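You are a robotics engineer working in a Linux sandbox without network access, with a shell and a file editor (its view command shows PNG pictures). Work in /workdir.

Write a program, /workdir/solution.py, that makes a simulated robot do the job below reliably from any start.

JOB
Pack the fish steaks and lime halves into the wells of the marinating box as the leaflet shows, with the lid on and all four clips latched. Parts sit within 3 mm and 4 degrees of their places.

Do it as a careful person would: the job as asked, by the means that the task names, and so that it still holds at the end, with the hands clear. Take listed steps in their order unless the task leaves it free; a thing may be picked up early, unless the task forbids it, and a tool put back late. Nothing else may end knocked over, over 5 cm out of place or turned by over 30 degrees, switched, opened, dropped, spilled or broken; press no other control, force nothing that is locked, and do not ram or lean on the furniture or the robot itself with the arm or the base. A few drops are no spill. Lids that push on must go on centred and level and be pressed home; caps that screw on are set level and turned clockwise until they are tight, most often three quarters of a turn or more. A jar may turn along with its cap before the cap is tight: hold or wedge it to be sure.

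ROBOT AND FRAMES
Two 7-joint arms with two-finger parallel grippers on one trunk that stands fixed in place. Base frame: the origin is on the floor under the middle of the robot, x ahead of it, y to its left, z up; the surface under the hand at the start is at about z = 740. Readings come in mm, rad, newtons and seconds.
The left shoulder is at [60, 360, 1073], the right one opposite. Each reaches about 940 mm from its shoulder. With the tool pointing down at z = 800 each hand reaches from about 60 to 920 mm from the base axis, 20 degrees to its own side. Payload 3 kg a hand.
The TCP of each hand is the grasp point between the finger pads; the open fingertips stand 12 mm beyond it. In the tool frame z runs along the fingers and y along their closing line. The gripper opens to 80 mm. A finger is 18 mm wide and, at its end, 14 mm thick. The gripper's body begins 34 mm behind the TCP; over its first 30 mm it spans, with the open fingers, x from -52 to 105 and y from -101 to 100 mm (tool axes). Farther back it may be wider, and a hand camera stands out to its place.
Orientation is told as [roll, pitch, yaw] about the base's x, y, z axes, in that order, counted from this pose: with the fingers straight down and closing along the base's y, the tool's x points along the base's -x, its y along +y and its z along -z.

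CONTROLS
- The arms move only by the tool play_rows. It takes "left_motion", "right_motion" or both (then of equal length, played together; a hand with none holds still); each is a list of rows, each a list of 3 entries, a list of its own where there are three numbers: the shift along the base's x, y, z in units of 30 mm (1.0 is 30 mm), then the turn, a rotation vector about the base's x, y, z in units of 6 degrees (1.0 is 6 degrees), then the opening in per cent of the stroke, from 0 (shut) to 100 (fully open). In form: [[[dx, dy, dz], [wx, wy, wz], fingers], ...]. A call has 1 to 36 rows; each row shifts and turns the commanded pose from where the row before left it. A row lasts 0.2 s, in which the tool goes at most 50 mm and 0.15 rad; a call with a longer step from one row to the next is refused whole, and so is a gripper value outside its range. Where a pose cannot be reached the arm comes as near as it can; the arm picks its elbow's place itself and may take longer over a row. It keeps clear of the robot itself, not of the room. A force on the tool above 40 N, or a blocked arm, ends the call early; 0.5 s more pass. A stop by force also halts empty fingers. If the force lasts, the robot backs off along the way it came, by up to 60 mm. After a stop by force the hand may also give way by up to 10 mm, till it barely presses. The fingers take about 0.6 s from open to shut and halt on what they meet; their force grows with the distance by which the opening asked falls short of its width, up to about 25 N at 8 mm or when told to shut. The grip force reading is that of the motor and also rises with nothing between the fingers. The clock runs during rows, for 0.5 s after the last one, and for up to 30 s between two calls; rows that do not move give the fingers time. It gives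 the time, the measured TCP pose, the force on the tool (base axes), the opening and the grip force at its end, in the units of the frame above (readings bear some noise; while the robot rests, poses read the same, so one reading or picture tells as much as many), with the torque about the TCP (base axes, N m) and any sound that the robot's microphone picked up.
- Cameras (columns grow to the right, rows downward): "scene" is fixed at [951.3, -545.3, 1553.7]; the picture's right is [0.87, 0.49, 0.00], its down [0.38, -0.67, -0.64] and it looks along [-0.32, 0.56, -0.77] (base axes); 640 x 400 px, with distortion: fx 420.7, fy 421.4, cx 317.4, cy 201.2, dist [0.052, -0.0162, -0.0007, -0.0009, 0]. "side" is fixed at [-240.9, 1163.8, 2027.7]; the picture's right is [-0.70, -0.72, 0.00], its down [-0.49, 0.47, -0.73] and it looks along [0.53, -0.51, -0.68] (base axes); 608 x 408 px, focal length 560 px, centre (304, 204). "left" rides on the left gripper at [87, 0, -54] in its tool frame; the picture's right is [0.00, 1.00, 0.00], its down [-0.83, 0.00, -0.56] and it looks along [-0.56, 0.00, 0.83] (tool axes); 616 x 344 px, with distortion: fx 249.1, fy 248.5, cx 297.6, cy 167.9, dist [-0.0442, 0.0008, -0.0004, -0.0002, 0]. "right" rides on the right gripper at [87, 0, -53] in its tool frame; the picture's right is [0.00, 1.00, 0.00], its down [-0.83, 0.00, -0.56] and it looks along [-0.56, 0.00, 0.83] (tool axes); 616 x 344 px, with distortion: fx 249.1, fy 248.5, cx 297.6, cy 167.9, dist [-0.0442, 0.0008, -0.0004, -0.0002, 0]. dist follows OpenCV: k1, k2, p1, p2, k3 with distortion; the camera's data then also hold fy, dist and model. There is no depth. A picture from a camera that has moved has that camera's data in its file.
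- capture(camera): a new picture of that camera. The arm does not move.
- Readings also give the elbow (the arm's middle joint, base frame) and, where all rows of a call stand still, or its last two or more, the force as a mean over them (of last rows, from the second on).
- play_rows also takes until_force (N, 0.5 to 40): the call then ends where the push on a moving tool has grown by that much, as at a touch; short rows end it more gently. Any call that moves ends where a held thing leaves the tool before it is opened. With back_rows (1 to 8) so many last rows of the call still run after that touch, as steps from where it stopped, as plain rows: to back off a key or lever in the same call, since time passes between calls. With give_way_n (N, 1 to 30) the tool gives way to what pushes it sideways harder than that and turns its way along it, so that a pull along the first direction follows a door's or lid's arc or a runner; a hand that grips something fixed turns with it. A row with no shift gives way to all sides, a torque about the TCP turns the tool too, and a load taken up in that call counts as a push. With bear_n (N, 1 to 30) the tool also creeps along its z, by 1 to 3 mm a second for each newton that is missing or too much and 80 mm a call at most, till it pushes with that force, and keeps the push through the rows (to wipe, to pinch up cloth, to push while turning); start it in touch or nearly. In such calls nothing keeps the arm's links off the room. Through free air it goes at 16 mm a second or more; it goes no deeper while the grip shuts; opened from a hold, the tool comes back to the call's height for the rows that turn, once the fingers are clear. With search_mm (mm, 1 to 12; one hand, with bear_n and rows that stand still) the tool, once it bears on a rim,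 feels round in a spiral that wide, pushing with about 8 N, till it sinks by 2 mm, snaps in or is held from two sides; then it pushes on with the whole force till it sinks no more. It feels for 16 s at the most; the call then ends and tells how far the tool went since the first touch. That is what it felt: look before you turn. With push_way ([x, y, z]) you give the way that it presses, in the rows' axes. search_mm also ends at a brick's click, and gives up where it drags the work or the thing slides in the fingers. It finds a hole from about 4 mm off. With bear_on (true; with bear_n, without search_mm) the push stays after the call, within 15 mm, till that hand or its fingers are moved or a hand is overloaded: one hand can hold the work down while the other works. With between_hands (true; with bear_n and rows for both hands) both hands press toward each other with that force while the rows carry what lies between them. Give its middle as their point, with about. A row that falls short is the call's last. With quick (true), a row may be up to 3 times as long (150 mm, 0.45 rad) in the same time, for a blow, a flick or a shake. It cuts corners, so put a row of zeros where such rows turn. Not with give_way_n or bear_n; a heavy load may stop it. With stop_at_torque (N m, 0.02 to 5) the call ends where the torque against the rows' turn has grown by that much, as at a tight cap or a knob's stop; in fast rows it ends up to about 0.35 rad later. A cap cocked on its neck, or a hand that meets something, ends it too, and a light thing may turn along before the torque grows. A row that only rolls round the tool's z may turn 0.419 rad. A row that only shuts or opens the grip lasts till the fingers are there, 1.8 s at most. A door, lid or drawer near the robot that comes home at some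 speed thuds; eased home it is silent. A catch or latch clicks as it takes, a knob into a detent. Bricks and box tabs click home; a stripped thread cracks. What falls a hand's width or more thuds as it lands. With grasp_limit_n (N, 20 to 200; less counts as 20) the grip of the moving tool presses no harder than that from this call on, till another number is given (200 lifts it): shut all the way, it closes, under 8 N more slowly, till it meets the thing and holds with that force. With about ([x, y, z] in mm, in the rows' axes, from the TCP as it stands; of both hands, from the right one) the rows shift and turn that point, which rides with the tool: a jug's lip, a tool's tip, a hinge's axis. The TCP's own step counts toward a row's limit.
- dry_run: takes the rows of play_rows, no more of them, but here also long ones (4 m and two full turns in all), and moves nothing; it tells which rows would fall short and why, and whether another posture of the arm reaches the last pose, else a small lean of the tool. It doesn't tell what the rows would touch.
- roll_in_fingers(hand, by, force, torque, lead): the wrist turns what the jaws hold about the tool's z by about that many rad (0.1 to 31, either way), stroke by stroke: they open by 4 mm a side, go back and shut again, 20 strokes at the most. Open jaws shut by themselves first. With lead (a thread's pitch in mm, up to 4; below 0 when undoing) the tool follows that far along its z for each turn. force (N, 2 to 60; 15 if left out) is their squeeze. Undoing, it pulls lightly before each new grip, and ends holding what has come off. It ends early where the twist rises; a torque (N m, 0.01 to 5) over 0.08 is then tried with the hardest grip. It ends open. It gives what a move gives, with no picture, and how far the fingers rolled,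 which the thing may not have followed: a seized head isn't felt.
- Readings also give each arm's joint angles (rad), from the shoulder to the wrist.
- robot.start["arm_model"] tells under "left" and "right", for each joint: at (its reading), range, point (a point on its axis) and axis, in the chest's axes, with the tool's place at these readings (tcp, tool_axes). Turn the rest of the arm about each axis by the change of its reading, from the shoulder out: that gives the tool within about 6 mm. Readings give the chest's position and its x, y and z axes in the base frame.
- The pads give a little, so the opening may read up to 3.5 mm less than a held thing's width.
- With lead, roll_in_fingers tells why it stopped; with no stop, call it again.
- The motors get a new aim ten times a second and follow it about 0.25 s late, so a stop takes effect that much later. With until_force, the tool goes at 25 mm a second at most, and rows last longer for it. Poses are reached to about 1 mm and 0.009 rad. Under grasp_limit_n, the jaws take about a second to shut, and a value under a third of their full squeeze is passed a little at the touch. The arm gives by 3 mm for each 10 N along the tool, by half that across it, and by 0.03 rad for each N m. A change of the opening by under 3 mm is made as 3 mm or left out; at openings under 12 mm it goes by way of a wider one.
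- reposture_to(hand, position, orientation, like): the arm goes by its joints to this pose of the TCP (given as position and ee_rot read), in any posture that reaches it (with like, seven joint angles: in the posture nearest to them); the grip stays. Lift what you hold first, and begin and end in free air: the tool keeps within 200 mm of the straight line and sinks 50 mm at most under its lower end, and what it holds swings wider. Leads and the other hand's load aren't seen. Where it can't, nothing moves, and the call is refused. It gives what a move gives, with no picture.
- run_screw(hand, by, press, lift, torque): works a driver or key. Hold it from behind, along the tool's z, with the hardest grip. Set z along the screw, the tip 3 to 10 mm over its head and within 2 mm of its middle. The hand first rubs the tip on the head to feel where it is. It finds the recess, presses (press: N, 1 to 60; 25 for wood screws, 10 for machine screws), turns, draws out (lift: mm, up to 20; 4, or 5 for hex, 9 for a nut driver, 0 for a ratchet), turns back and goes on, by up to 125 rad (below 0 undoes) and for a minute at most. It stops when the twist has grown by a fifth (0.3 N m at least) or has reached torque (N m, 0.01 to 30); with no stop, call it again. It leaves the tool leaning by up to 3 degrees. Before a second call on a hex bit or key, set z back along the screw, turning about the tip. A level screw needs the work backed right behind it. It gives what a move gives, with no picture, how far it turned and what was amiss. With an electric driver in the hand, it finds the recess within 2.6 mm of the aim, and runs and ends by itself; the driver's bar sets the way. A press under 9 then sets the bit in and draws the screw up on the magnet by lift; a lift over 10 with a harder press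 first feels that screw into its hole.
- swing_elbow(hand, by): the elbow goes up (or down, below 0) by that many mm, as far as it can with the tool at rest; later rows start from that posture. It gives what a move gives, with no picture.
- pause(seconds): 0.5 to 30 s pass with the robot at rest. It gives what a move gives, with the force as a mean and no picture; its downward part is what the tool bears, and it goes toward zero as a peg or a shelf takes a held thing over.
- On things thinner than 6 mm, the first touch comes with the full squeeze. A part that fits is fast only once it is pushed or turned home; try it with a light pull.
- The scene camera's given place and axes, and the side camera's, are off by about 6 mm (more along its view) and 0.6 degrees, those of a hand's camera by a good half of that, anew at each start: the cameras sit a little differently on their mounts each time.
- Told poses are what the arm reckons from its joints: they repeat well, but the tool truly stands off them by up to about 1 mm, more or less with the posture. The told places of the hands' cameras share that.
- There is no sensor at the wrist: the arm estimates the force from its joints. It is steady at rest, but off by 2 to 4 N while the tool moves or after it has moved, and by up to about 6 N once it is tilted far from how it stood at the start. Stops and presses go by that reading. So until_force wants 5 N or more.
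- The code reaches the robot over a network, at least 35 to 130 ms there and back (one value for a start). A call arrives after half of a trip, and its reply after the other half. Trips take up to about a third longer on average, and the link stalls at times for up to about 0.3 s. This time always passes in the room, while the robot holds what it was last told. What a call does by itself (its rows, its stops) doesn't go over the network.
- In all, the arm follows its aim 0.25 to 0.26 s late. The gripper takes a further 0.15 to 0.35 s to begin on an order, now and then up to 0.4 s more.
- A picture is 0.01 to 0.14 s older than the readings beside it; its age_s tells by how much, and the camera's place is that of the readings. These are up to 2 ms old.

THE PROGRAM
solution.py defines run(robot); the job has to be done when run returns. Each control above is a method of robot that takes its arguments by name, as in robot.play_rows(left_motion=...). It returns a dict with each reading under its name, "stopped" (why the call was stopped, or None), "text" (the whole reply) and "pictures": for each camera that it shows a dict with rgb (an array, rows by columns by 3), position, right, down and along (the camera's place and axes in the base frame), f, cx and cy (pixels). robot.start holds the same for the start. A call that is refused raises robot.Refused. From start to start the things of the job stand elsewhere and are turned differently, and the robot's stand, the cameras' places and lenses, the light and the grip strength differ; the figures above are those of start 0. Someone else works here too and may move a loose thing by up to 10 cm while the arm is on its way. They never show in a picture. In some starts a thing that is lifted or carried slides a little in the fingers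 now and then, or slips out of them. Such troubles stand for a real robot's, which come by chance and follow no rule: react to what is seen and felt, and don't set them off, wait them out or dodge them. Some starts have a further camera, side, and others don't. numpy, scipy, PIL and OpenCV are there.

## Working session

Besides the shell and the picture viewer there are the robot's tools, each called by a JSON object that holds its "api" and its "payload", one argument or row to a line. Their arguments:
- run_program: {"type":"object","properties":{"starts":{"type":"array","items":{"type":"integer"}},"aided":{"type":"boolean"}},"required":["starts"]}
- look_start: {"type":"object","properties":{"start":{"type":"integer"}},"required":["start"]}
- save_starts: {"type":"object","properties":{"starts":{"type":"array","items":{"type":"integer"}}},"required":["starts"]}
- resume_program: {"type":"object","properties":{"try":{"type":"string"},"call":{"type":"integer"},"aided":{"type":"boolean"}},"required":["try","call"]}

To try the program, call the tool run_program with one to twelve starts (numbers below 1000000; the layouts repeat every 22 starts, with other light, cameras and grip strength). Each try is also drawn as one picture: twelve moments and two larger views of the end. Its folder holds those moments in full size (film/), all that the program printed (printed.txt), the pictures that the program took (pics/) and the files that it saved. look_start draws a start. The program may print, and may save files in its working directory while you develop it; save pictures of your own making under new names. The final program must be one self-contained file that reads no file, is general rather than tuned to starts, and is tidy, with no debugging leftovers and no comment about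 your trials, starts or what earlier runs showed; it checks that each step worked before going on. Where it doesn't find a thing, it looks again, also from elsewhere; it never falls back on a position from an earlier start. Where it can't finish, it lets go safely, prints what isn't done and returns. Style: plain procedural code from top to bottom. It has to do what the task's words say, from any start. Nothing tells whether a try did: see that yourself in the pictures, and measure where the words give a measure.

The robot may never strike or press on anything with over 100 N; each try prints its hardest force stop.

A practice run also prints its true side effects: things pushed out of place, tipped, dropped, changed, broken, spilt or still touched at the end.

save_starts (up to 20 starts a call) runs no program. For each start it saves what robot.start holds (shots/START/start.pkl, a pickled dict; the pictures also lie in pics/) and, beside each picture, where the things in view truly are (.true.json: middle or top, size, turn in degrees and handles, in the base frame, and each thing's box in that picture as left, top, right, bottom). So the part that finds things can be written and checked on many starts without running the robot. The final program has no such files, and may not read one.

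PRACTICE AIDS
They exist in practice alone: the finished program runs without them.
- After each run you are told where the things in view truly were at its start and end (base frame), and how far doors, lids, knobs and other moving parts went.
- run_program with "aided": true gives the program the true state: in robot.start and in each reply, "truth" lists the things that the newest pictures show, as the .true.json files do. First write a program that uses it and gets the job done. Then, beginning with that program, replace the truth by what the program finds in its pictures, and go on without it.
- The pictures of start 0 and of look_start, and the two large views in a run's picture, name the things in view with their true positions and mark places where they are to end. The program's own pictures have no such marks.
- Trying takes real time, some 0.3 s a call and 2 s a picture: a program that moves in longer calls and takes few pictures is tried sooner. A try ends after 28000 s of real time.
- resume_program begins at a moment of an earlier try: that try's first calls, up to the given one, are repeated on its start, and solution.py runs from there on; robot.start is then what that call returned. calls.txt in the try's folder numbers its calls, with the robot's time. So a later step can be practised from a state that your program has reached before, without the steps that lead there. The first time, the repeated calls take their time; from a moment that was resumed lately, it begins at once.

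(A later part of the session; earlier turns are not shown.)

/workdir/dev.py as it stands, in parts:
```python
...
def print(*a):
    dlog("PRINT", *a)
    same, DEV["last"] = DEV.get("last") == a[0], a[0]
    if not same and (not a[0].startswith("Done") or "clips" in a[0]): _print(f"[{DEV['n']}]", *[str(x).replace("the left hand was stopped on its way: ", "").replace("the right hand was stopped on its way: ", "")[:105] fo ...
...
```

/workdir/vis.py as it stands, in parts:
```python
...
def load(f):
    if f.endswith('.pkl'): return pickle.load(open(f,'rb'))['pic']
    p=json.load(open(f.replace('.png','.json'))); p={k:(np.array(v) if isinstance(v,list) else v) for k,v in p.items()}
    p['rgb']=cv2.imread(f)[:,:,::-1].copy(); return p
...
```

```bash
cd /workdir && cat src/b_vision.py
```

```text
# ---------------------------------------------------------------- what things look like

PALE, FLESH, BLUE, ZEST = range(4)  # what falls off across an edge


def edge_rows(outline, shade, levels, hole=False):
    """Edge samples: three points, a normal, the side that shows and the shade.

    levels holds (growth, height) pairs of the outline. The camera sees the outermost of them,
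    or the innermost where the outline is that of a hole.
    """
    points, normals = outline
    levels = (levels * 3)[:3]
    choices = [at_height(points + growth * normals, z) for growth, z in levels]
    outward = at_height(-normals if hole else normals, 0)
    return np.hstack(choices + [outward, np.full((len(points), 1), shade)])


def band_rows(outline, shade, width, heights):
    """Both edges of a narrow band along an outline."""
    return np.vstack([edge_rows(outline, shade, [(side * width / 2, z) for z in heights], side < 0)
                      for side in (1, -1)])


EDGES = {
    "box": np.vstack([band_rows(rectangle(*RIM_HALF, 14, 5), PALE, 2.6, [RIM - 0.4])]
                     + [band_rows(oval(44, 31, 44, well), PALE, 2.8, [10]) for well in WELLS]),
    "deck": np.vstack([edge_rows(rectangle(123.5, 88.5, 14, 6), PALE, [(0, 3.5), (0, 1)])]
                      + [band_rows(oval(44, 30.5, 44, well), PALE, 3, [9.7]) for well in WELLS]),
    "lid": np.vstack([band_rows(rectangle(122, 87, 12, 5), BLUE, 3, [0, 6]),
                      edge_rows(oval(14, 14, 32), BLUE, [(0, 31), (0, 10)])]),
    "steak": edge_rows(oval(36.5, 23.1, 64, power=1.87), FLESH, [(0, 15.2), (-1.5, 17.3)]),
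    "lime": np.vstack([band_rows(oval(16, 16, 40), PALE, 1.8, [20]),
                       edge_rows(oval(17.7, 17.7, 40), ZEST, [(0, 19.5)])]),
}
SHAPE_SLACK = {"steak": 3.0, "lime": 1.0}  # pixels by which natural things stray from their outlines


def in_oval(x, y, a, b):
    return (x / a) ** 2 + (y / b) ** 2 < 1


def in_rectangle(x, y, a, b):
    return (abs(x) < a) & (abs(y) < b)


def pattern(kind, x, y):
    """A thing seen from above: (height, colour, where it shows, where it does not)."""
    if kind == "steak":
        return [(18, "flesh", in_oval(x, y, 36, 22), in_oval(x, y, 49, 35) & ~in_oval(x, y, 40, 26))]
    if kind == "lime":
        return [(20, "pulp", in_oval(x, y, 16, 16), in_oval(x, y, 30, 30) & ~in_oval(x, y, 21, 21))]
    if kind == "upturned lime":
        return [(3, "peel", in_oval(x, y, 16, 16), in_oval(x, y, 30, 30) & ~in_oval(x, y, 20, 20))]
    if kind == "deck":
        wells = in_oval(abs(x) - WELLS[0][0], abs(y) - WELLS[0][1], 41, 28)
        plate = in_rectangle(x, y, 123, 88) & ~wells
        return [(6, "marinade", wells, plate), (4, "white", plate, in_rectangle(x, y, 135, 100) & ~plate)]
    if kind == "lid":
        seal = in_rectangle(x, y, 124.5, 89.5) & ~in_rectangle(x, y, 119.5, 84.5)
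        knob = in_oval(x, y, 14, 14)
        return [(3, "blue", seal, in_rectangle(x, y, 135, 100) & ~seal),
                (21, "blue", knob, in_oval(x, y, 40, 40) & ~knob)]
    if kind == "box":
        inside = in_rectangle(x, y, *RIM_HALF)
        around = in_rectangle(x, y, *(RIM_HALF + 15)) & ~inside
        clips = in_rectangle(abs(x) - 158, y, 13, 15) | in_rectangle(x, abs(y) - 123, 15, 13)
        return [(RIM, "warm", inside, around), (45, "blue", clips, in_rectangle(x, y, 185, 150) & ~clips)]
    sheet, before = in_rectangle(x - 20, y, 20, 210), in_rectangle(x + 15, y, 15, 210)
    beside = in_rectangle(x - 20, abs(y) - 238, 20, 22)
    return [(0, "white", sheet, before), (0, "table", before, sheet), (0, "table", beside, sheet)]


PATTERN_RADIUS = {"steak": 50, "lime": 31, "upturned lime": 31, "deck": 170, "lid": 170, "box": 240, "leaflet": 265}


# ---------------------------------------------------------------- pictures

def table_gain(pictures):
    """Channel gains that bring the green table top to a standard colour."""
    pixels = np.vstack([cv2.blur(p["rgb"].astype(np.float32), (7, 7))[::3, ::3].reshape(-1, 3)
                        for p in pictures]) + 0.5
    red, blue = np.log(pixels[:, ::2] / pixels[:, 1:2]).T
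    green = (abs(red + blue + 0.45) < 0.16) & (abs(red - blue) < 0.5) & (pixels[:, 1] > 35)
    return (np.array([0.8, 1.0, 0.82]) / np.median(pixels[green if green.any() else ...], 0)).astype(np.float32)


def develop(view):
    """Add the colour masks and the edge shades to a view."""
    if "shades" in view:
        return view
    rgb = cv2.GaussianBlur(view["rgb"] * STATE["gain"][view["hand"]], (0, 0), 0.8)
    r, g, b = rgb.transpose(2, 0, 1)
    red, blue = np.log((r + 0.02) / (g + 0.02)), np.log((b + 0.02) / (g + 0.02))
    view["masks"] = {
        "flesh": (red > 0.13) & (red < 0.5) & (blue > -0.62) & (g > 0.25),
        "skin": (abs(red + 0.03) < 0.07) & (abs(blue + 0.03) < 0.09) & (g > 0.2) & (g < 1.2),
        "pulp": (red > -0.12) & (red < 0.08) & (blue < -0.36) & (g > 0.45),
        "peel": (red < -0.12) & (blue < -0.5),
        "marinade": red > 0.45,
        "white": (abs(red) < 0.1) & (abs(blue + 0.09) < 0.12) & (g > 0.85),
        "blue": blue - red > 0.25,
        "warm": (red > 0.12) | ((red > -0.06) & (g > 0.9)),
        "table": (abs(red + 0.23) < 0.11) & (abs(blue + 0.2) < 0.1),
    }
    flesh = cv2.morphologyEx(np.clip(np.minimum(r - g, g - 0.5 * r), -0.03, None), cv2.MORPH_OPEN,
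                             cv2.getStructuringElement(cv2.MORPH_ELLIPSE, (5, 5)))
    view["shades"] = np.dstack([b, 3 * flesh, b - r, g - 1.15 * b])
    view["tints"] = np.dstack([np.log(g + 0.02), 2 * red, blue])
    view["open"] = open_area(view)
    return view


def camera_of(view):
    """The camera's true place, and its axes as rows: right, down, along."""
    mount = STATE["mount"][view["hand"]]
    axes = np.array([view["right"], view["down"], view["along"]])
    return view["position"] + mount[:3] @ axes, rotation(mount[3:]) @ axes


def project(view, points):
    """Pixels of points; points far off the camera's axis land outside of the picture."""
    place, axes = camera_of(view)
    seen = (points - place) @ axes.T
    depth = np.maximum(seen[..., 2], 1.0)
    x, y = np.clip(seen[..., 0] / depth, -1.8, 1.8), np.clip(seen[..., 1] / depth, -1.5, 1.5)
    k1, k2, p1, p2, k3 = view.get("dist", np.zeros(5))
    r2 = x * x + y * y
    radial = 1 + r2 * (k1 + r2 * (k2 + r2 * k3))
    u = x * radial + 2 * p1 * x * y + p2 * (r2 + 2 * x * x)
    v = y * radial + p1 * (r2 + 2 * y * y) + 2 * p2 * x * y
    return np.stack([u * view["f"] + view["cx"], v * view.get("fy", view["f"]) + view["cy"]], -1)


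def sample(image, pixels):
    return cv2.remap(image.astype(np.float32, copy=False), pixels.astype(np.float32), None, cv2.INTER_LINEAR)


def open_area(view):
    """The part of a picture that is clear of its border and of the fingers."""
    area = np.zeros(view["rgb"].shape[:2], np.float32)
    area[4:-4, 4:-4] = 1
    for side in (1, -1):
        corners = [(x, side * (view["opening"] / 2 + y), z) for x in (-11, 11)
                   for y, z in ((1, -10), (16, -10), (1, 9), (14, 34), (32, 34))]
        pixels = project(view, to_world(view["hand_pose"], corners))
        cv2.fillConvexPoly(area, cv2.convexHull(pixels.astype(np.int32)), 0)
    return area


def visible(view, points):
    """Whether points are in the picture, and not hidden by the fingers, the box's walls or the leaflet."""
    shown = sample(develop(view)["open"], project(view, points)) > 0.99
    for box in things_of("box"):
        local, eye = to_local(box["pose"], points), to_local(box["pose"], camera_of(view)[0])
        up = np.clip((RIM - 2 - local[..., 2:]) / np.maximum(eye[2] - local[..., 2:], 1), 0, 1)
        inside = [(abs((local + share * up * (eye - local))[..., :2]) < RIM_HALF).all(-1)
                  for share in (0, 0.5, 1)]
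        shown &= (inside[0] == inside[1]) & (inside[0] == inside[2])
    for leaflet in things_of("leaflet"):
        local, eye = to_local(leaflet["pose"], points), to_local(leaflet["pose"], camera_of(view)[0])
        behind = np.maximum(local @ (1, 0, -0.5), 0)
        crossing = local[..., 1] + (eye[1] - local[..., 1]) * behind / (behind + abs(eye @ (1, 0, -0.5)))
        shown &= (behind == 0) | (abs(crossing) > 210)
    return shown


def colour_map(views, colour, points):
    """For each point: 1 where the views show that colour, -1 where they show another, else 0."""
    votes, count = 0.0, 0.0
    for view in views:
        shown = visible(view, points)
        votes = votes + shown * (2 * sample(develop(view)["masks"][colour], project(view, points)) - 1)
        count = count + shown
    return (votes / np.maximum(count, 1)).astype(np.float32)


def spot(kind, views, around, radius, count=1):
    """Rough poses, standing at the height of around, where the views match a kind's pattern.

    Gives (score, pose) pairs, the best first; a score of 1 is a perfect match in full view.
    """
    size = PATTERN_RADIUS[kind]
    cell = 3.0 if radius + size > 320 else 2.0
    half, reach = int(size / cell), int(radius / cell)
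    grid = np.moveaxis(np.mgrid[-half - reach:half + reach + 1, -half - reach:half + reach + 1], 0, -1) * cell
    patch = grid[reach:reach + 2 * half + 1, reach:reach + 2 * half + 1]
    maps = [colour_map(views, colour, at_height(grid + around[:2], around[2] + height))
            for height, colour, _, _ in pattern(kind, *np.zeros((2, 1)))]
    best, best_yaw = np.full((2, 2 * reach + 1, 2 * reach + 1), -1.0)
    yaws = {"lime": [0], "steak": range(0, 180, 10), "leaflet": range(-30, 31, 2)}.get(kind, range(0, 180, 2))
    for yaw in yaws:
        score = 0.0
        for seen, (_, _, yes, no) in zip(maps, pattern(kind, patch @ unit(yaw), patch @ unit(yaw + 90))):
            weights = (yes / yes.sum() - no / no.sum()) / (2 * len(maps))
            score = score + cv2.matchTemplate(seen, weights.astype(np.float32), cv2.TM_CCORR)
        best_yaw[score > best] = yaw
        best = np.maximum(best, score)
    places = grid[half:-half, half:-half] + around[:2]
    found = []
    for _ in range(count):
        peak = np.unravel_index(best.argmax(), best.shape)
        found.append((best[peak], make_pose(*places[peak], around[2], best_yaw[peak])))
        best[np.linalg.norm(places - places[peak], axis=-1) < 0.88 * size] = -1
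    return found


def surface(kind):
    """A thing's sides: (colour, points that show it and points beside them that do not, normals)."""
    size = PATTERN_RADIUS[kind]
    scatter = RANDOM.uniform(-size, size, (40000, 2))
    sides = [(colour, at_height(np.array([scatter[yes][:50], scatter[no][:50]]), height), [(0, 0, 1)] * 50)
             for height, colour, yes, no in pattern(kind, *scatter.T)]
    if kind == "steak":
        outline, normals = oval(37, 23.5, 28)
        sides += [("flesh", sides[0][1] * (1, 1, 0), [(0, 0, -1)] * 50)]
        sides += [("skin", np.array([at_height(outline, z) for z in heights]), at_height(normals, 0))
                  for heights in ((5, -4), (13, 22))]
    return sides


def likeness(sides, views, poses):
    """How well the views match a thing with these sides at each of many poses, 1 at best."""
    turns = (Rotation.from_rotvec(at_height(poses[:, 4:], 0), degrees=True)
             * Rotation.from_euler("z", poses[:, 3:4], degrees=True)).inv().as_matrix()
    votes, area = 0.0, 1.0
    for view, (colour, points, normals) in itertools.product(views, sides):
        yes, no = [colour_map([view], colour, half @ turns + poses[:, None, :3]) for half in points]
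        sight = camera_of(view)[0] - poses[:, None, :3]
        facing = np.maximum((normals @ turns * sight).sum(-1) / np.linalg.norm(sight, axis=-1), 0)
        votes = votes + (facing * (yes - no) * abs(yes * no)).sum(1)
        area = area + (facing * (1 + abs(yes * no))).sum(1)
    return votes / area


def spot_fallen(kind, views, around, radius):
    """The score and the pose, at any height and tilt, at which the views best match a kind of thing."""
    sides, steepest = surface(kind), {"steak": 105, "lime": 60, "upturned lime": 10}.get(kind, 34)
    spread = make_pose(radius, radius, 40, 90, (steepest, steepest))
    poses = make_pose(*around[:2], TABLE + 38) + RANDOM.uniform(-spread, spread, (12000, 6))
    reach = np.repeat([1, 130 / PATTERN_RADIUS[kind]], 3)
    for keep in (200, 150, 100, 75, 50, 30, 20, 10, 5, 2, 1, 1):
        poses = poses[slope_of(poses.T) < steepest]
        scores = likeness(sides, views, poses) - (kind == "lime") * slope_of(poses.T) / 700
        best = poses[np.argsort(-scores)[:keep]]
        poses = np.vstack([best, best.repeat(1200 // keep, 0) + RANDOM.normal(0, keep ** 0.35, (1200, 6)) * reach])
    return scores.max(), best[0]


# ---------------------------------------------------------------- fitting edges

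def edge_profiles(view, thing, span):
    """How the shade falls off across each visible edge sample, span pixels to either side.

    Gives the samples in the thing's frame, their pixels, their normals in the picture, the
    steps along those normals and the fall at each step.
    """
    rows, pose = EDGES[thing["kind"]], thing["pose"]
    choices, outward, shade = rows[:, :9].reshape(-1, 3, 3), rows[:, 9:12], rows[:, 12].astype(int)
    pixels = project(view, to_world(pose, choices))
    along = project(view, to_world(pose, choices[:, 0] + 0.1 * np.cross([0, 0, 1], outward))) - pixels[:, 0]
    normals = along[:, ::-1] * (-1, 1) / np.maximum(np.linalg.norm(along, axis=1, keepdims=True), 1e-9)
    each = np.arange(len(rows))
    outermost = each, np.einsum("nkj,nj->nk", pixels, normals).argmax(1)
    points, pixels = choices[outermost], pixels[outermost]
    steps = np.arange(-span - 1.5, span + 1.6, 0.5)
    lines = [pixels[:, None] + normals[:, None] * steps[:, None] + aside * normals[:, None, ::-1] * (1, -1)
             for aside in (-1.5, 0, 1.5)]
    shades = np.mean([sample(develop(view)["shades"], line)[each, :, shade] for line in lines], 0)
    fall = (shades[:, :-4] - shades[:, 4:]) * (sample(view["open"], lines[1][:, 2:-2]) > 0)
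    keep = visible(view, to_world(pose, points)[None])[0]
    return points[keep], pixels[keep], normals[keep], steps[2:-2], fall[keep]


def snap_to_edges(thing, views, freedom):
    """Give a thing the nearby pose at which its edges are the most distinct, searching from coarse to fine."""
    units = np.diag(np.repeat([1, 65 / abs(EDGES[thing["kind"]][:, 0]).max()], 3))[freedom > 0]
    slopes, profiles = [], []
    for view in views:
        points, pixels, normals, steps, fall = edge_profiles(view, thing, 36)
        slopes.append([((project(view, to_world(thing["pose"] + step, points)) - pixels) * normals).sum(1)
                       for step in units])
        profiles.append(np.tanh(np.maximum(fall, 0) / 0.2))
    slopes, profiles = np.hstack(slopes), np.vstack(profiles)
    shifts = RANDOM.uniform(-7.5, 7.5, (8000, len(units)))
    for keep in (300, 200, 120, 70, 40, 20, 10, 3, 1):
        blurred = gaussian_filter1d(profiles, keep ** 0.35)
        columns = np.clip(2 * (shifts @ slopes - steps[0]) + 0.5, 0, len(steps) - 1).astype(int)
        best = shifts[np.argsort(-blurred[np.arange(len(blurred)), columns].sum(1))[:keep]]
        shifts = np.resize(best, (2000, len(units)))
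        shifts[keep:] += RANDOM.normal(0, 0.15 * keep ** 0.35, shifts[keep:].shape)
    thing["pose"] = thing["pose"] + best[0] @ units


def match_edges(view, thing, span):
    """For each visible edge sample: its point, its normal, the pixel found and whether it is distinct."""
    points, pixels, normals, steps, fall = edge_profiles(view, thing, span)
    before, here, after, steps = fall[:, :-2], fall[:, 1:-1], fall[:, 2:], steps[1:-1]
    merit = np.sqrt(np.maximum(here, 0)) * (here >= before) * (here > after) * (1 - 0.5 * (steps / span) ** 2)
    peak = np.arange(len(points)), merit.argmax(1)
    bend = np.minimum(before[peak] - 2 * here[peak] + after[peak], -1e-6)
    offset = steps[peak[1]] + np.clip(0.25 * (before[peak] - after[peak]) / bend, -0.5, 0.5)
    return points, normals, pixels + normals * offset[:, None], (here[peak] > 0.04) & (merit[peak] > 0)


def fit(things, views, freedom, spans=(5, 4, 3, 2.5, 2.5), mount_freedom=0.0):
    """Move the things, and the camera on its mount, till their edges lie on those in the views.

    freedom tells how far each number of a pose may be expected to move. Gives for each thing
    the share of its visible edge that matches, and the share of its edge that is visible.
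    """
    unknowns = [thing["pose"] for thing in things] + [STATE["mount"][views[0]["hand"]]]
    scale = np.concatenate([freedom] * len(things) + [mount_freedom * np.array([4, 4, 4, 0.4, 0.4, 0.4])])
    moved = np.zeros(len(scale))
    pairs = list(itertools.product(things, views))
    slack = SHAPE_SLACK.get(things[0]["kind"], 0)
    for span in np.add(spans, slack):
        matches = [match_edges(view, thing, span) for thing, view in pairs]
        distinct = np.concatenate([match[3] for match in matches])
        misfit = edge_misfit(pairs, matches)
        slopes = np.zeros((len(misfit), len(scale)))
        for k in np.flatnonzero(scale):
            unknowns[k // 6][k % 6] += 0.01
            slopes[:, k] = (edge_misfit(pairs, matches) - misfit) / 0.01 * scale[k]
            unknowns[k // 6][k % 6] -= 0.01
        step = np.zeros(len(scale))
        for width in slack + span / np.array([2, 3, 4, 4]):
            weights = 0.5 * distinct / (1 + ((misfit + slopes @ step) / width) ** 2) ** 2
            step = -np.linalg.solve(slopes.T * weights @ slopes + np.eye(len(scale)),
                                    slopes.T * weights @ misfit + moved)
        moved += step
        for unknown, change in zip(unknowns, (step * scale).reshape(-1, 6)):
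            unknown += change
    good = distinct & (abs(edge_misfit(pairs, matches)) < 1.2 + slack / 3)
    owner = np.concatenate([np.full(len(match[0]), k // len(views)) for k, match in enumerate(matches)])
    counts = np.bincount(owner, minlength=len(things))
    return [(good[owner == k].sum() / max(counts[k], 1), counts[k] / len(EDGES[thing["kind"]]))
            for k, thing in enumerate(things)]


def edge_misfit(pairs, matches):
    return np.concatenate([((project(view, to_world(thing["pose"], points)) - found) * normals).sum(1)
                           for (thing, view), (points, normals, found, _) in zip(pairs, matches)])


# ---------------------------------------------------------------- knowing a piece of food again

FACES = {"steak": (33, 20, 17.8), "lime": (16.5, 16.5, 20)}  # half length, half width and height


def marks_of(view, kind, pose):
    """The fine pattern on the top of a piece of food, and where it shows without glare."""
    a, b, top = FACES[kind]
    grid = np.moveaxis(np.mgrid[-a:a:0.8, -b:b:0.8], 0, -1)
    pixels = project(view, to_world(pose, at_height(grid, top)))
    tints = sample(develop(view)["tints"], pixels)
    face = in_oval(grid[..., 0], grid[..., 1], a, b)
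    glare = np.clip((tints[..., 0] - np.median(tints[face, 0]) - 0.3) / 0.2, 0, 1)
    shown = (face * sample(view["open"], pixels) * (1 - cv2.dilate(glare, np.ones((5, 5)))))[..., None]
    blurred = cv2.GaussianBlur(np.dstack([tints * shown, shown]), (0, 0), 5)
    return np.tanh((tints - blurred[..., :3] / (blurred[..., 3:] + 1e-3)) / 0.06), shown


def match_marks(thing, marks, view, freedom):
    """Move a piece of food till its known marks lie on those in the view. Tells whether they do."""
    free = np.eye(6)[freedom > 0]

    def mismatch(change):
        seen, shown = marks_of(view, thing["kind"], thing["pose"] + change @ free)
        weights = shown * marks[1]
        power = np.sqrt((weights * seen ** 2).sum() * (weights * marks[0] ** 2).sum())
        return 0.002 * ((change / (free @ freedom)) ** 2).sum() - (weights * seen * marks[0]).sum() / (power + 20)

    shifts = itertools.product(*[range(-6, 7, 2) if k < 3 else [0] for k in np.flatnonzero(freedom)])
    starts = sorted(np.array(list(shifts)), key=mismatch)[:4]
    simplex = np.vstack([np.zeros(len(free)), np.eye(len(free))])
    best = min((minimize(mismatch, start, method="Nelder-Mead",
                         options={"initial_simplex": start + simplex, "xatol": 0.05, "fatol": 0.001})
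                for start in starts), key=lambda result: result.fun)
    if best.fun < -0.45:
        thing["pose"] = thing["pose"] + best.x @ free
    return best.fun < -0.45
```

```bash
cd /workdir && cat dev.py; cat src/c_motion.py; grep -h RESULT runs/042_start60/log.txt | head -5; ls runs/*/log.txt | wc -l; ls runs/*/log.txt | tail -50 | tr '\n' ' '
```

```text
# ================= dev wrapper
import pickle, traceback, sys, time
np.set_printoptions(precision=1, suppress=True, linewidth=200)
LOG = []; DEV = {"n": 0, "truth": [], "lines": []}
def dlog(*a):
    DEV["lines"].append(f"[{DEV['n']}] " + " ".join(str(x) for x in a))
_print = print
def print(*a):
    dlog("PRINT", *a)
    same, DEV["last"] = DEV.get("last") == a[0], a[0]
    if not same and (not a[0].startswith("Done") or "clips" in a[0]): _print(f"[{DEV['n']}]", *[str(x).replace("the left hand was stopped on its way: ", "").replace("the right hand was stopped on its way: ", "")[:105] for x in a])
class Spy:
    def __init__(s, r): s.r = r; s.start = r.start; s.Refused = r.Refused
    def __getattr__(s, name):
        def f(**kw):
            DEV["n"] += 1
            out = getattr(s.r, name)(**kw)
            T = out.get("truth") or []
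            DEV["truth"] = T["things"] if isinstance(T, dict) else T
            if "left_joint angles" in out: DEV.setdefault("q", []).append([DEV["n"], *[x for h in PARKED for k in ("position", "joint angles", "elbow") for x in out[f"{h}_{k}"]]])
            if name == "reposture_to": dlog("REPOSTURE", kw["hand"], np.array(out[kw["hand"] + "_joint angles"]), out["t"], out["stopped"])
            if name == "play_rows":
                h = "left" if "left_motion" in kw else "right"
                heard = [l for l in out["text"].split("\n") if l.startswith("heard")] + ["SHORT" + l[56:130] for l in out["text"].split("\n") if "out of reach" in l]
                extra = ""
                if STATE.get("held"):
                    t = true_pose(dict(STATE["held"], pose=np.array(out[h + "_position"])))
                    if t is not None:
                        old = STATE["reply"]; STATE["reply"] = out; hp = hand_pose(h); STATE["reply"] = old
                        extra = f"inhand {to_local(hp, t[:3])} yaw {wrap(t[3]-hp[3],180):.0f} tilt {t[4]}"
                dlog("  ", sys._getframe(2).f_code.co_name, sys._getframe(3).f_code.co_name, h[0], len(kw[h + "_motion"]), out[h + "_position"], np.degrees(out[h + "_ee_rot"]), "F", out[h + "_ft_force"], "op", out[h + "_opening"], out[h + "_finger_force"], "t", out["t"], (out["stopped"] or "")[:90], *heard, extra)
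            return out
        return f
NAMES = {"steak": "steak", "lime": "lime half", "deck": "deck", "lid": "box lid", "box": "marinating box", "leaflet": "leaflet", "dish": "dish"}
HALF = {"steak": 9, "lime": 10, "deck": 15, "lid": 16, "box": 33, "leaflet": 133, "dish": 4}
def true_pose(thing):
    L = [t for t in DEV["truth"] if NAMES[thing["kind"]] in t["name"] and "centre" in t]
    if not L: return None
    t = min(L, key=lambda t: np.linalg.norm(np.array(t["centre"]) - thing["pose"][:3]))
    if apart(t["centre"], thing["pose"]) > 130: return None
    return np.array([*t["centre"], t.get("yaw", 0), t.get("tilt", 0)], float)
def err(thing):
    t = true_pose(thing)
    if t is None: return ""
    return f"ERR {to_world(thing['pose'], [0, 0, HALF[thing['kind']]]) - t[:3]} {wrap(thing['pose'][3] - t[3], 180) * (thing['kind'] != 'lime'):.1f} tilt {t[4]}"
_look = look
def look(hand):
    v = _look(hand); v["n"] = DEV["n"]
    LOG.append(dict(view={k: x for k, x in v.items() if k != "rgb"}, truth=DEV["truth"], things=pickle.loads(pickle.dumps(THINGS)), held=pickle.loads(pickle.dumps(STATE["held"])), state=pickle.loads(pickle.dumps({k: STATE[k] for k in ("clips", "opening", "face") if k in STATE})),
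                    stack=[f.name for f in traceback.extract_stack()[-5:-1]]))
    return v
_fit = fit
def fit(things, views, *a, **k):
    out = _fit(things, views, *a, **k)
    for t, o in zip(things, out):
        dlog("fit", sys._getframe(2).f_code.co_name, t["kind"], t["pose"], f"{o[0]:.2f} {o[1]:.2f}", err(t))
    if len(views) > 2: dlog("mount", {h: m.round(2).tolist() for h, m in STATE["mount"].items()})
    return out
_spot = spot
def spot(kind, *a, **k):
    out = _spot(kind, *a, **k)
    dlog("spot", kind, *[f"{s:.2f}@{p[[0,1,3]].astype(int).tolist()}" for s, p in out if s > 0.3])
    return out
_inspect = inspect
def inspect(part, seat):
    ok = _inspect(part, seat)
    t, b = true_pose(part), true_pose(the("box"))
    off = compose(inverse(place_of(seat)), part["pose"]); off[3] = wrap(off[3], 180)
    name = f"{seat['kind']}{seat['pose'][:3].astype(int).tolist()}".replace(" ", "").replace("[", "(").replace("]", ")")
    if t is not None and b is not None:
        hp = make_pose(b[0], b[1], b[2] - HALF["box"], the("box")["pose"][3])
        dlog("RESULT", name, "est", off, "true", to_local(hp, t[:3]) - seat["pose"][:3] - [0, 0, HALF[part["kind"]]], wrap(t[3] - b[3], 180), "tilt", t[4], ok)
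    else:
        dlog("RESULT", name, "est", off, ok)
    return ok
_spot_fallen = spot_fallen
def spot_fallen(kind, *a):
    s, p = _spot_fallen(kind, *a); dlog("FALLEN", kind, f"{s:.2f}", p, err(dict(kind=kind.split()[-1], pose=p))); return s, p
_clip_angle = clip_angle
def clip_angle(clip):
    a = _clip_angle(clip); p = to_world(the("box")["pose"], clip_point(clip, 0, 0))
    L = [t for t in DEV["truth"] if "clip" in t["name"] and apart(t["centre"], p) < 50]
    dlog("CLIP", clip[0], a, "true", L and {k: v for k, v in L[0].items() if "turn" in k or "angle" in k or "joint" in k or "deg" in k})
    return a
_match_marks = match_marks
def match_marks(thing, *a):
    before = thing["pose"].copy(); ok = _match_marks(thing, *a)
    dlog("marks", sys._getframe(1).f_code.co_name, ok, (thing["pose"] - before)[:4], err(thing))
    return ok
_run = run
def run(robot):
    t0 = time.process_time()
    try:
        _run(Spy(robot))
    except Exception:
        dlog("PRINT", traceback.format_exc()[-900:]); _print(traceback.format_exc()[-600:])
    finally:
        dlog("cpu", time.process_time() - t0)
        open("log.txt", "w").write("\n".join(DEV["lines"]) + "\n")
        pickle.dump(dict(q=DEV.get("q"), log=LOG, state={k: v for k, v in STATE.items() if k not in ("robot", "reply")}), open("log.pkl", "wb"))
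# ---------------------------------------------------------------- moving

YAW_MIDDLE = {"left": -47.0, "right": 47.0}  # of the wrist's range, counted from the arm's bearing
PARKED = {"left": make_pose(540, 690, 990), "right": make_pose(560, -640, 990)}
HAND_PARTS = [(-22, 22, 102, 34), (-33, 33, 102, 58), (22, 53, 16, 43), (-117, -22, 16, 46),
              (-92, 92, 92, 110)]  # from x, to x, half width and underside
HAND_CORNERS = [(x, y, under) for *ends, half, under in HAND_PARTS for x in ends for y in (-half, half)]


class Trouble(Exception):
    """A step did not work."""


def reading(hand, name):
    return np.array(STATE["reply"][f"{hand}_{name}"], float)


def twist_of(hand, pose):
    """How far the wrist is turned from the middle of its range."""
    return pose[3] - bearing(pose[:3] - STATE["shoulder"][hand]) - YAW_MIDDLE[hand]


def turned_into_range(hand, pose):
    return pose + make_pose(0, 0, 0, wrap(twist_of(hand, pose)) - twist_of(hand, pose))


def hand_pose(hand):
    roll, pitch, yaw = np.degrees(reading(hand, "ee_rot"))
    matrix = frame(make_pose(*reading(hand, "position"), yaw))
    matrix[:3, :3] = matrix[:3, :3] @ rotation([0, pitch, 0]) @ rotation([roll, 0, 0])
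    return turned_into_range(hand, pose_of(matrix))


def steps_along(path, shift, turn):
    """Poses along a path, at most shift mm and turn degrees apart."""
    steps = [path[0]]
    for start, end in zip(path, path[1:]):
        lengths = np.linalg.norm((end - start).reshape(2, 3), axis=1) / (shift, turn)
        steps += list(np.linspace(start, end, int(lengths.max()) + 2)[1:])
    return steps


def rows_of(hand, steps):
    return [[((b - a)[:3] / 30).tolist(), (turn_of(frame(b)[:3, :3] @ frame(a)[:3, :3].T) / 6).tolist(),
             float(STATE["opening"][hand] / 0.8)] for a, b in zip(steps, steps[1:])]


def play(hand, path, pace=35, rest=1, **options):
    """Move along a path at pace mm a row. Tells whether the hand went through without a stop."""
    rows = rows_of(hand, steps_along([STATE["aim"][hand], *path] + path[-1:] * rest, pace, 8))
    for first in range(0, len(rows), 36):
        reply = STATE["robot"].play_rows(**{hand + "_motion": rows[first:first + 36]}, **options)
        STATE["reply"] = reply
        if reply["stopped"]:
            break
    astray = reply["stopped"] or abs(hand_pose(hand) - path[-1]).max() > 12
    STATE["aim"][hand] = hand_pose(hand) if astray else path[-1]
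    return not reply["stopped"]


def move(hand, path, pace=35, **options):
    if not play(hand, path, pace, **options):
        raise Trouble(f"the {hand} hand was stopped on its way: {STATE['reply']['stopped']}")


def fall_short(hand, goal):
    STATE["beyond"].append(turned_into_range(hand, goal))
    raise Trouble(f"the {hand} arm falls short of its aim")


def trim(hand, goal):
    """Go straight to a pose in free air, and take out what the hand still stands off it."""
    goal = turned_into_range(hand, goal)
    for allowed in (0.5, 0.5, 1, 2.5):
        STATE["aim"][hand] = hand_pose(hand)
        if abs(hand_pose(hand) - goal).max() < allowed:
            return
        move(hand, [goal], 10)
    fall_short(hand, goal)


def fingers(hand, opening):
    STATE["opening"][hand] = opening
    play(hand, [STATE["aim"][hand]], rest=4)


def rise(hand, pace=20):
    aim = STATE["aim"][hand]
    move(hand, [raised(aim, max(cruise_height() - aim[2], 0))], pace)


def cruise_height():
    return TABLE + RIM + (58 if things_of("lid", packed=True) else 38)


def fly(hand, goal):
    """Go to a pose by a clear way. Tells whether the arm gets there."""
    path = route(hand, turned_into_range(hand, goal))
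    if path is None:
        raise Trouble(f"the {hand} hand finds no clear way")
    move(hand, path, 30 if STATE["held"] else 45, rest=2)
    return abs(hand_pose(hand) - path[-1]).max() < 12


def untwist(hand):
    """Give an arm its plain posture again, high over the table, if there is a way to it."""
    shoulder = STATE["shoulder"][hand]
    side = np.clip(bearing(STATE["aim"][hand][:3] - shoulder), -30, 30)
    high = make_pose(*shoulder[:2] + 550 * unit(side), TABLE + 220, side + YAW_MIDDLE[hand])
    fly(hand, high)
    with contextlib.suppress(STATE["robot"].Refused):
        STATE["reply"] = STATE["robot"].reposture_to(
            hand=hand, position=high[:3].tolist(), orientation=np.radians([0, 0, high[3]]).tolist(),
            like=np.radians([-side, 10, 0, 125, 0, 45, YAW_MIDDLE[hand]]).tolist())
    STATE["aim"][hand] = hand_pose(hand)


def travel(hand, goal, opening=None):
    """Go to a pose with the other hand parked, and anew if the shoulder or the wrist has swung round."""
    other = "right" if hand == "left" else "left"
    if apart(STATE["aim"][other], PARKED[other]) > 30 and goal is not PARKED[hand]:
        travel(other, PARKED[other])
        STATE["reply"] = STATE["robot"].swing_elbow(hand=other, by=300)
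    if opening is not None:
        STATE["opening"][hand] = opening
    if fly(hand, goal) and (abs(reading(hand, "joint angles")[[2, 4]]) < (1.7, 2.0)).all():
        return
    untwist(hand)
    if not fly(hand, goal):
        fall_short(hand, goal)


def park(hands):
    for hand in hands:
        travel(hand, PARKED[hand], 80)


# ---------------------------------------------------------------- what a hand can get at

def in_reach(hand, pose, spare=0.0):
    shoulder, up = STATE["shoulder"][hand], frame(pose)[:3, 2]
    flange = pose[:3] + 207 * up - shoulder
    along = flange @ up
    stretch = np.hypot(np.sqrt(flange @ flange - along ** 2) - 88, along)
    twist = pose[3] - bearing(flange) - YAW_MIDDLE[hand]
    return (stretch < 710 - spare and abs(twist) < 148 - spare and abs(pose[1] - shoulder[1]) < 570 - spare
            and all(apart(shoulder + flange, either) > 230 + spare for either in STATE["shoulder"].values()))


def missed_before(pose):
    return any((abs(pose - missed) < (20, 20, 80, 25, 4, 4)).all() for missed in STATE["beyond"])


def nearer_hand(pose):
    return "left" if pose[1] > -60 else "right"


def top_points(thing):
    """Points on the upper side of a thing."""
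    kind = thing["kind"]
    if kind == "leaflet":
        points = [[(z / 2, y, z) for y in np.linspace(-215, 215, 22) for z in range(0, 271, 15)],
                  [(200 - z / 4, y, z) for y in (-215, 215) for z in range(0, 271, 15)]]
    elif kind == "box":
        points = [at_height(rectangle(*RIM_HALF + 2, 0, 8)[0], RIM),
                  [clip_point(clip, angle, *point, across) for clip, angle in STATE["clips"].items()
                   for point in ((12, 0), (26, 0), (40, -10), (40, 0), (40, 10)) for across in (-17, -6, 6, 17)]]
    elif kind in ("deck", "lid"):
        points = [at_height(rectangle(129 - k, 94 - k, 0, 14)[0], 9) for k in (0, 30, 60)] + [[(0, 0, 32)]]
    else:
        a, b, top = {"steak": (38, 24, 18), "lime": (18, 18, 20), "dish": (55, 55, 0)}[kind]
        points = [at_height(oval(a / k, b / k, 24 // k)[0], top) for k in (1, 3)]
    return to_world(thing["pose"], np.vstack(points))


def obstacles(but=()):
    """Points on all things but the given ones."""
    return np.vstack([np.zeros((1, 3))] + [top_points(t) for t in THINGS if not any(t is b for b in but)])


def clearance(pose, opening, points):
    """The least gap between the hand and the points, or between its body and the table."""
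    x, y, z = to_local(pose, points).T
    gaps = [np.max([x0 - x, x - x1, abs(y) - half, under - z], 0) for x0, x1, half, under in HAND_PARTS]
    gaps += [np.max([abs(x) - 11, abs(y) - opening / 2 - 14 - (z + 12) / 4, -12 - z], 0)]
    return min(np.min(gaps), to_world(pose, HAND_CORNERS)[:, 2].min() - TABLE - 4)


def flying_clearance(pose, points):
    """The least gap between the points and the open hand or what it holds."""
    held, gap = STATE["held"], clearance(pose, 80, points)
    if held:
        return min(gap, cdist(top_points(dict(held, pose=compose(pose, held["grip"]))), points).min())
    return gap


def route(hand, goal):
    """Poses that lead up, across and down to the goal, in reach and clear of the leaflet."""
    aim = STATE["aim"][hand]
    if abs(goal - aim)[[0, 1, 3, 4, 5]].max() < 12:
        return [goal]
    up, over = [raised(pose, max(cruise_height() - pose[2], 0)) for pose in (aim, goal)]
    leaflet = obstacles(but=[t for t in THINGS if t["kind"] != "leaflet"])
    for least, back in itertools.product((35, 20), (0, 50, 100, 160, 230)):
        inward = [pose - make_pose(*back * unit(bearing(pose[:3] - STATE["shoulder"][hand]) / 2), 0)
                  for pose in (up, over)]
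        steps = steps_along([up, *inward, over], 20, 6)
        gaps = [flying_clearance(step, leaflet) for step in steps]
        if min(gaps) >= min(least, gaps[0] - 2, gaps[-1] - 2) and all(in_reach(hand, step, -6) for step in steps):
            return [up, *inward, over, goal]
    return None


def choose(hand, options, but=(), margin=4.0):
    """The poses of the cheapest (cost, poses, opening) option at which the hand is in reach and touches nothing."""
    points, aim = obstacles(but), STATE["aim"][hand]
    ranked = []
    for cost, poses, opening in options:
        poses = [pose + turned_into_range(hand, poses[0]) - poses[0] for pose in poses]
        strain = abs(poses[0][3] - aim[3]) / 60 + (twist_of(hand, poses[0]) / 70) ** 2
        ranked.append((cost + strain, poses, opening))
    for _, poses, opening in sorted(ranked, key=lambda option: option[0]):
        if all(in_reach(hand, pose) and not missed_before(pose) and clearance(pose, opening, points) > margin
               for pose in poses):
            return poses
    return None


[62] RESULT steak(73,43,6) est [-0.  -1.   0.  -0.2  0.   0. ] true [-0.1 -1.5  0. ] -1.0 tilt 0.0 True
[88] RESULT steak(73,-43,6) est [ 0.7  0.4  0.  -0.5  0.   0. ] true [0.1 0.4 0. ] 0.0 tilt 0.0 True
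[113] RESULT steak(-73,43,6) est [-0.9  0.1  0.  -0.4  0.   0. ] true [-1.1  0.6  0. ] -1.0 tilt 0.0 True
[156] RESULT steak(-73,-43,6) est [-1.3  0.1  0.   0.6  0.   0. ] true [-1.8  0.4  0. ] 0.0 tilt 0.0 True
[158] RESULT steak(73,43,6) est [-0.1 -0.9  0.  -0.4  0.   0. ] true [-0.1 -1.5  0. ] -1.0 tilt 0.0 True
95
runs/025_start28/log.txt runs/025_start29/log.txt runs/025_start34/log.txt runs/025_start38/log.txt runs/025_start43/log.txt runs/026_start28/log.txt runs/027_start33/log.txt runs/027_start35/log.txt runs/027_start44/log.txt runs/027_start45/log.txt runs/028_start24/log.txt runs/028_start33/log.txt runs/028_start35/log.txt runs/028_start37/log.txt runs/028_start42/log.txt runs/029_start22/log.txt runs/029_start23/log.txt runs/029_start24/log.txt runs/029_start30/log.txt runs/031_start23/log.txt runs/034_start24/log.txt runs/034_start30/log.txt runs/034_start31/log.txt runs/035_start31/log.txt runs/035_start32/log.txt runs/035_start35/log.txt runs/036_start26/log.txt runs/036_start31/log.txt runs/036_start34/log.txt runs/036_start36/log.txt runs/037_start33/log.txt runs/037_start37/log.txt runs/037_start44/log.txt runs/041_start46/log.txt runs/041_start47/log.txt runs/041_start49/log.txt runs/041_start50/log.txt runs/042_start51/log.txt runs/042_start60/log.txt runs/042_start61/log.txt runs/042_start62/log.txt runs/042_start63/log.txt runs/042_start65/log.txt runs/043_start52/log.txt runs/043_start55/log.txt runs/043_start59/log.txt runs/044_start53/log.txt runs/044_start54/log.txt runs/044_start57/log.txt runs/044_start58/log.txt 
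```

```bash
cd /workdir && grep -B8 -m1 "RESULT steak(73,43,36)" runs/042_start60/log.txt | cut -c1-220; cat > acc2.py <<'E'
import re,glob,sys,pickle,numpy as np
np.set_printoptions(precision=2,suppress=True,linewidth=170)
def R(a): a=np.radians(a); return np.array([[np.cos(a),-np.sin(a)],[np.sin(a),np.cos(a)]])
arr=lambda s:np.array(s.replace(',',' ').split(),float)
rows=[]
for d in sorted(glob.glob('runs/*')):
    if int(d[5:8])<int(sys.argv[1]) or int(d[5:8]) in (43,44): continue
    try: L=open(d+'/log.txt').read().split('\n')
    except: continue
    last={}; holder=None
    for l in L:
        if m:=re.match(r'\[\d+\]    \w+ \w+ l \d+ \[(.*?)\] \[(.*?)\]',l): hp=arr(m[1]); hy=arr(m[2])[2]
        if m:=re.match(r'\[\d+\] fit check_box (\w+) \[(.*?)\] \S+ \S+ ERR \[(.*?)\] (\S+)',l): holder=(arr(m[2]),arr(m[3]),float(m[4]))
        if m:=re.match(r'\[\d+\] (fit|marks) inspect .* ERR \[(.*?)\]',l): pe=arr(m[2])
        if (m:=re.match(r'\[\d+\] RESULT (\w+)\((\S+)\) est \[(.*?)\] true \[(.*?)\] (\S+) tilt \S+ True',l)) and holder:
            k=(m[1],)+tuple(map(int,m[2].split(','))); e=arr(m[3]); t=arr(m[4])
            if m[1]=='lime': e[:2]=-e[1],e[0]
            last.setdefault(k,[]).append(dict(run=d[5:],k=k,e=e[:2],t=t[:2],yaw=holder[0][3],he=holder[1],hyaw=holder[2],pe=pe,hy=hy))
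    for k,v in last.items():
        if np.hypot(*v[-1]['e'])<3 and np.hypot(*v[-1]['t'])<5: rows.append(dict(v[-1],first=v[0]['e'],n=len(v),all=v))
pickle.dump(rows,open('acc2.pkl','wb'))
for name,f in (('low',lambda k:k[3]==6),('deck',lambda k:k[0]=='deck'),('lime',lambda k:k[0]=='lime'),('up',lambda k:k[0]=='steak' and k[3]==36)):
    S=[r for r in rows if f(r['k'])]
    print(name,len(S))
    for nm,g in (('part err world',lambda r:r['pe'][:2]),('holder err world',lambda r:np.r_[r['he'][:2],r['hyaw']]),('diff world',lambda r:(r['pe']-r['he'])[:2]),('diff hand',lambda r:(r['pe']-r['he'])[:2]@R(r['hy'])),('est',lambda r:r['e']),('true',lambda r:r['t']),('true-est',lambda r:r['t']-r['e'])):
        v=np.array([g(r) for r in S]); print('  ',nm,v.mean(0),v.std(0))
E
python3 acc2.py 25
```

```text
[298] fit check_box deck [693.2 267.6 772.    0.9   0.    0. ] 0.74 0.87 ERR [-0.8  0.6  0. ] -0.1 tilt 0.0
[298] fit check_box deck [693.2 267.6 772.    0.9   0.    0. ] 0.74 0.87 ERR [-0.8  0.6  0. ] -0.1 tilt 0.0
[298] fit check_box deck [693.2 267.6 772.    0.9   0.    0. ] 0.74 0.87 ERR [-0.8  0.6  0. ] -0.1 tilt 0.0
[298] fit check_box deck [693.2 267.6 772.    0.9   0.    0. ] 0.74 0.87 ERR [-0.8  0.6  0. ] -0.1 tilt 0.0
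[298] spot steak 0.97@[765, 311, 0]
[298] fit inspect steak [764.6 311.7 776.    2.9   0.    0. ] 0.88 1.00 ERR [-1.4  0.7  0. ] 1.9 tilt 0.0
[298] marks inspect False [0. 0. 0. 0.] ERR [-1.4  0.7  0. ] 1.9 tilt 0.0
[298] marks inspect True [ 0.2 -0.2  0.  -1.3] ERR [-1.2  0.5  0. ] 0.6 tilt 0.0
[298] RESULT steak(73,43,36) est [-0.5  0.1  0.   0.6  0.   0. ] true [-0.1  0.6  0. ] 0.0 tilt 0.0 True
low 157
   part err world [-0.08  0.12] [0.63 0.85]
   holder err world [-0.04  0.14  0.  ] [0.53 0.66 0.38]
   diff world [-0.04 -0.02] [0.67 0.76]
   diff hand [ 0.02 -0.  ] [0.75 0.69]
   est [0.03 0.08] [0.66 0.62]
   true [-0.08  0.07] [1.06 0.8 ]
   true-est [-0.1  -0.01] [0.68 0.74]
deck 37
   part err world [-0.11  0.12] [0.44 0.51]
   holder err world [-0.26  0.38 -0.01] [0.44 0.62 0.37]
   diff world [ 0.15 -0.26] [0.49 0.52]
   diff hand [0.16 0.07] [0.51 0.55]
   est [0.17 0.11] [0.53 0.53]
   true [0.26 0.18] [0.76 0.76]
   true-est [0.09 0.07] [0.53 0.52]
lime 63
   part err world [-0.01  0.06] [0.5  0.57]
   holder err world [-0.06  0.18 -0.02] [0.53 0.58 0.41]
   diff world [ 0.05 -0.12] [0.45 0.54]
   diff hand [ 0.16 -0.04] [0.49 0.49]
   est [-0.04  0.16] [0.57 0.52]
   true [0.22 0.37] [0.78 0.8 ]
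   true-est [0.26 0.21] [0.68 0.57]
up 120
   part err world [0.04 0.13] [0.59 0.75]
   holder err world [-0.07  0.09 -0.02] [0.59 0.61 0.41]
   diff world [0.11 0.05] [0.7  0.68]
   diff hand [-0.04  0.15] [0.7  0.67]
   est [0.11 0.06] [0.62 0.57]
   true [0.14 0.26] [0.83 0.86]
   true-est [0.03 0.2 ] [0.81 0.75]
```

```bash
cd /workdir && cat > acc3.py <<'E'
import glob,sys,pickle,numpy as np
np.set_printoptions(precision=1,suppress=True,linewidth=200)
A=[]
for d in sorted(glob.glob('runs/*')):
    if int(d[5:8])<int(sys.argv[1]) or int(d[5:8]) in (43,44): continue
    try: L=pickle.load(open(d+'/log.pkl','rb'))['log']
    except: continue
    seq=[]
    for e in L:
        T=e['truth']; g=lambda s:[np.array(t['centre'],float) for t in T if s in t['name'] and 'centre' in t]
        b=g('marinating box'); 
        if not b: continue
        b=b[0]; st=[s for s in g('steak') if np.hypot(*(s-b)[:2])<95]; dk=g('deck'); lm=g('lime half')
        if len(st)!=8 or not dk or len(lm)!=2 or sum(t['packed'] for t in e['things'])<11: continue
        st=np.array(st)
        seq.append((e['view']['n'],e['stack'],np.r_[b[:2],(st[st[:,2]<770].mean(0)-b)[:2],(st[st[:,2]>770].mean(0)-b)[:2],(np.mean(lm,0)-b)[:2],(dk[0]-b)[:2]],sum(t['packed'] for t in e['things'])))
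    if len(seq)<8: continue
    a=[s for s in seq if s[3]==11 and 'inspect' in s[1]]
    if not a: continue
    a=a[-2] if len(a)>1 else a[-1]
    print(d[5:],a[2][2:],'change',seq[-1][2]-a[2]); A.append(np.r_[a[2][2:],(seq[-1][2]-a[2])[2:]])
np.set_printoptions(precision=2); print(np.mean(A,0)); print(np.std(A,0))
E
python3 acc3.py 25
```

```text
025_start25 [-0.5 -0.2 -0.2  0.2  0.   0.5 -1.  -1. ] change [-1.   1.  -0.8  0.8 -0.8  0.5 -0.5  0.   0.   1. ]
025_start26 [ 0.2 -0.5 -0.2  0.2  0.   0.5  1.   0. ] change [-1.   0.   0.2  0.2  0.5 -0.2  0.5  0.   0.   0. ]
025_start27 [0.2 1.  0.  0.5 0.5 1.  1.  0. ] change [ 1.   1.  -0.8 -1.2 -1.5 -1.2 -2.  -1.  -2.  -1. ]
025_start28 [-0.2  0.2 -0.8  0.5 -1.5  0.5 -1.   1. ] change [-1.   1.  -0.2 -0.8 -0.5 -0.5 -0.5 -0.5  0.  -1. ]
025_start29 [ 0.   0.2  0.5 -0.2  0.   0.5  1.   0. ] change [-2.   0.  -0.5  0.  -0.5  0.5  0.   0.  -1.   0. ]
025_start34 [-0.2  0.   0.  -0.2  0.   0.   0.   0. ] change [-1.  -1.  -0.2  0.5  0.   0.8 -0.5  0.5  0.   1. ]
025_start38 [-1.   0.2 -1.   0.  -0.5  0.5 -1.   0. ] change [-2.   0.   0.8  0.   0.2  0.5  1.   0.5  1.   1. ]
025_start43 [0.8 0.8 0.8 1.  0.5 1.5 1.  1. ] change [-1.   1.   0.  -0.8  0.2 -0.5  0.  -0.5  0.  -1. ]
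027_start35 [-0.5  0.8 -0.2  1.  -0.5  0.5 -1.   1. ] change [-2.   0.   1.   0.   0.8  0.   0.5  1.   1.   0. ]
029_start22 [ 0.   0.  -0.2  0.8 -1.   0.5  0.   1. ] change [-2.   0.   0.8  0.8  0.   0.8  0.5  1.   0.   1. ]
029_start23 [-0.5 -0.5 -0.5  0.   0.   0.   0.   0. ] change [ 0.  -1.  -0.8  0.2 -0.5  0.2  0.   0.5 -1.   0. ]
029_start24 [ 0.2  0.2 -0.2  0.5 -0.5  0.5  0.   1. ] change [-1.   1.   0.2 -0.2  0.5  0.   0.5  0.   1.  -1. ]
029_start30 [ 0.   0.5 -1.   1.5 -0.5  2.  -1.   2. ] change [ 0.   0.  -0.2  0.  -0.2 -0.2 -1.   0.   0.   0. ]
035_start32 [-1.   0.2 -0.2  1.  -0.5  1.  -1.   1. ] change [-2.   0.   1.5  0.   1.5  0.8  1.5  1.   2.   0. ]
035_start35 [-0.2  0.  -0.2  0.2  0.  -0.5  0.   0. ] change [0.  0.  0.8 0.  1.2 0.2 0.5 0.5 1.  0. ]
036_start26 [ 0.  -0.5 -0.2  0.  -0.5  1.   0.   1. ] change [-1.   0.   0.2 -0.2  0.   0.   0.   0.   0.   0. ]
036_start31 [ 0.   0.5 -0.5  0.5 -0.5  0.5 -1.   0. ] change [-38.   -3.    0.5  -0.2   0.8  -0.5   0.5   0.    1.    0. ]
036_start34 [ 0.2  0.  -0.2  1.2  0.   1.   1.   1. ] change [-1.   0.   0.2  0.5  0.8  0.5  0.5  0.5  0.   0. ]
036_start36 [ 0.2 -0.2 -0.8  0.2 -1.   0.5 -1.   1. ] change [-1.  -1.   0.8  0.5  0.5  0.5  0.   0.5  1.   0. ]
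037_start44 [  3.5  -3.    0.2   0.2 -14.   -7.    1.    0. ] change [-1.  -1.   0.2  0.  -0.2  0.5  1.5  0.5  0.   0. ]
041_start46 [ 0.   0.  -1.   0.2 -1.   0.  -1.   0. ] change [-1.   1.   0.5  0.5  0.5  0.8  0.5  0.5  0.   0. ]
041_start47 [ 0.8 -0.2 -0.2 -1.2 -0.5  0.   1.  -1. ] change [-1.   0.  -0.5 -0.2 -0.2 -0.2  0.   0.  -1.   0. ]
041_start49 [0.5 0.5 1.  1.  1.  1.  1.  2. ] change [ 0.   0.   0.  -0.2 -0.8 -0.5 -0.5 -1.  -1.  -1. ]
041_start50 [-0.2 -0.5  0.2 -0.2  0.5 -0.5  0.   0. ] change [ 0.   0.  -0.2  0.  -0.8  0.5 -0.5  0.5  0.   1. ]
042_start51 [ 0.5  0.2 -0.2  0.5 -0.5  0.5  0.   0. ] change [-1.   0.   0.2  0.   0.2  0.2  0.5  0.   0.   0. ]
042_start60 [-0.8  0.  -0.5  1.   0.   1.5  0.   1. ] change [-1.   1.   0.5 -0.8  0.5 -0.5  0.5 -1.   0.   0. ]
042_start61 [ 0.2 -0.5 -0.5 -0.2  0.   0.5  0.   0. ] change [-1.  -1.   0.   0.5  0.2  0.5  0.   0.   0.   1. ]
042_start62 [ 0.8 -0.5  0.5  0.5  0.   0.5  0.   0. ] change [ 0.   0.  -0.8  0.2 -1.   0.2 -0.5  0.5 -1.   1. ]
042_start63 [ 0.   0.5 -0.8  1.  -0.5  0.5  0.   1. ] change [-1.   1.  -0.2 -0.2 -1.  -1.  -1.5 -0.5 -1.  -1. ]
042_start65 [ 0.5  0.5  0.2 -0.5 -0.5 -1.   0.  -1. ] change [ 0.   0.  -0.2 -0.8 -0.5 -0.2 -0.5  0.  -1.   0. ]
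[ 0.12 -0.01 -0.22  0.38 -0.72  0.27 -0.03  0.4   0.1  -0.03  0.    0.07  0.03  0.12 -0.03  0.03]
[0.78 0.69 0.49 0.58 2.52 1.48 0.75 0.76 0.56 0.47 0.69 0.53 0.75 0.54 0.84 0.66]
```

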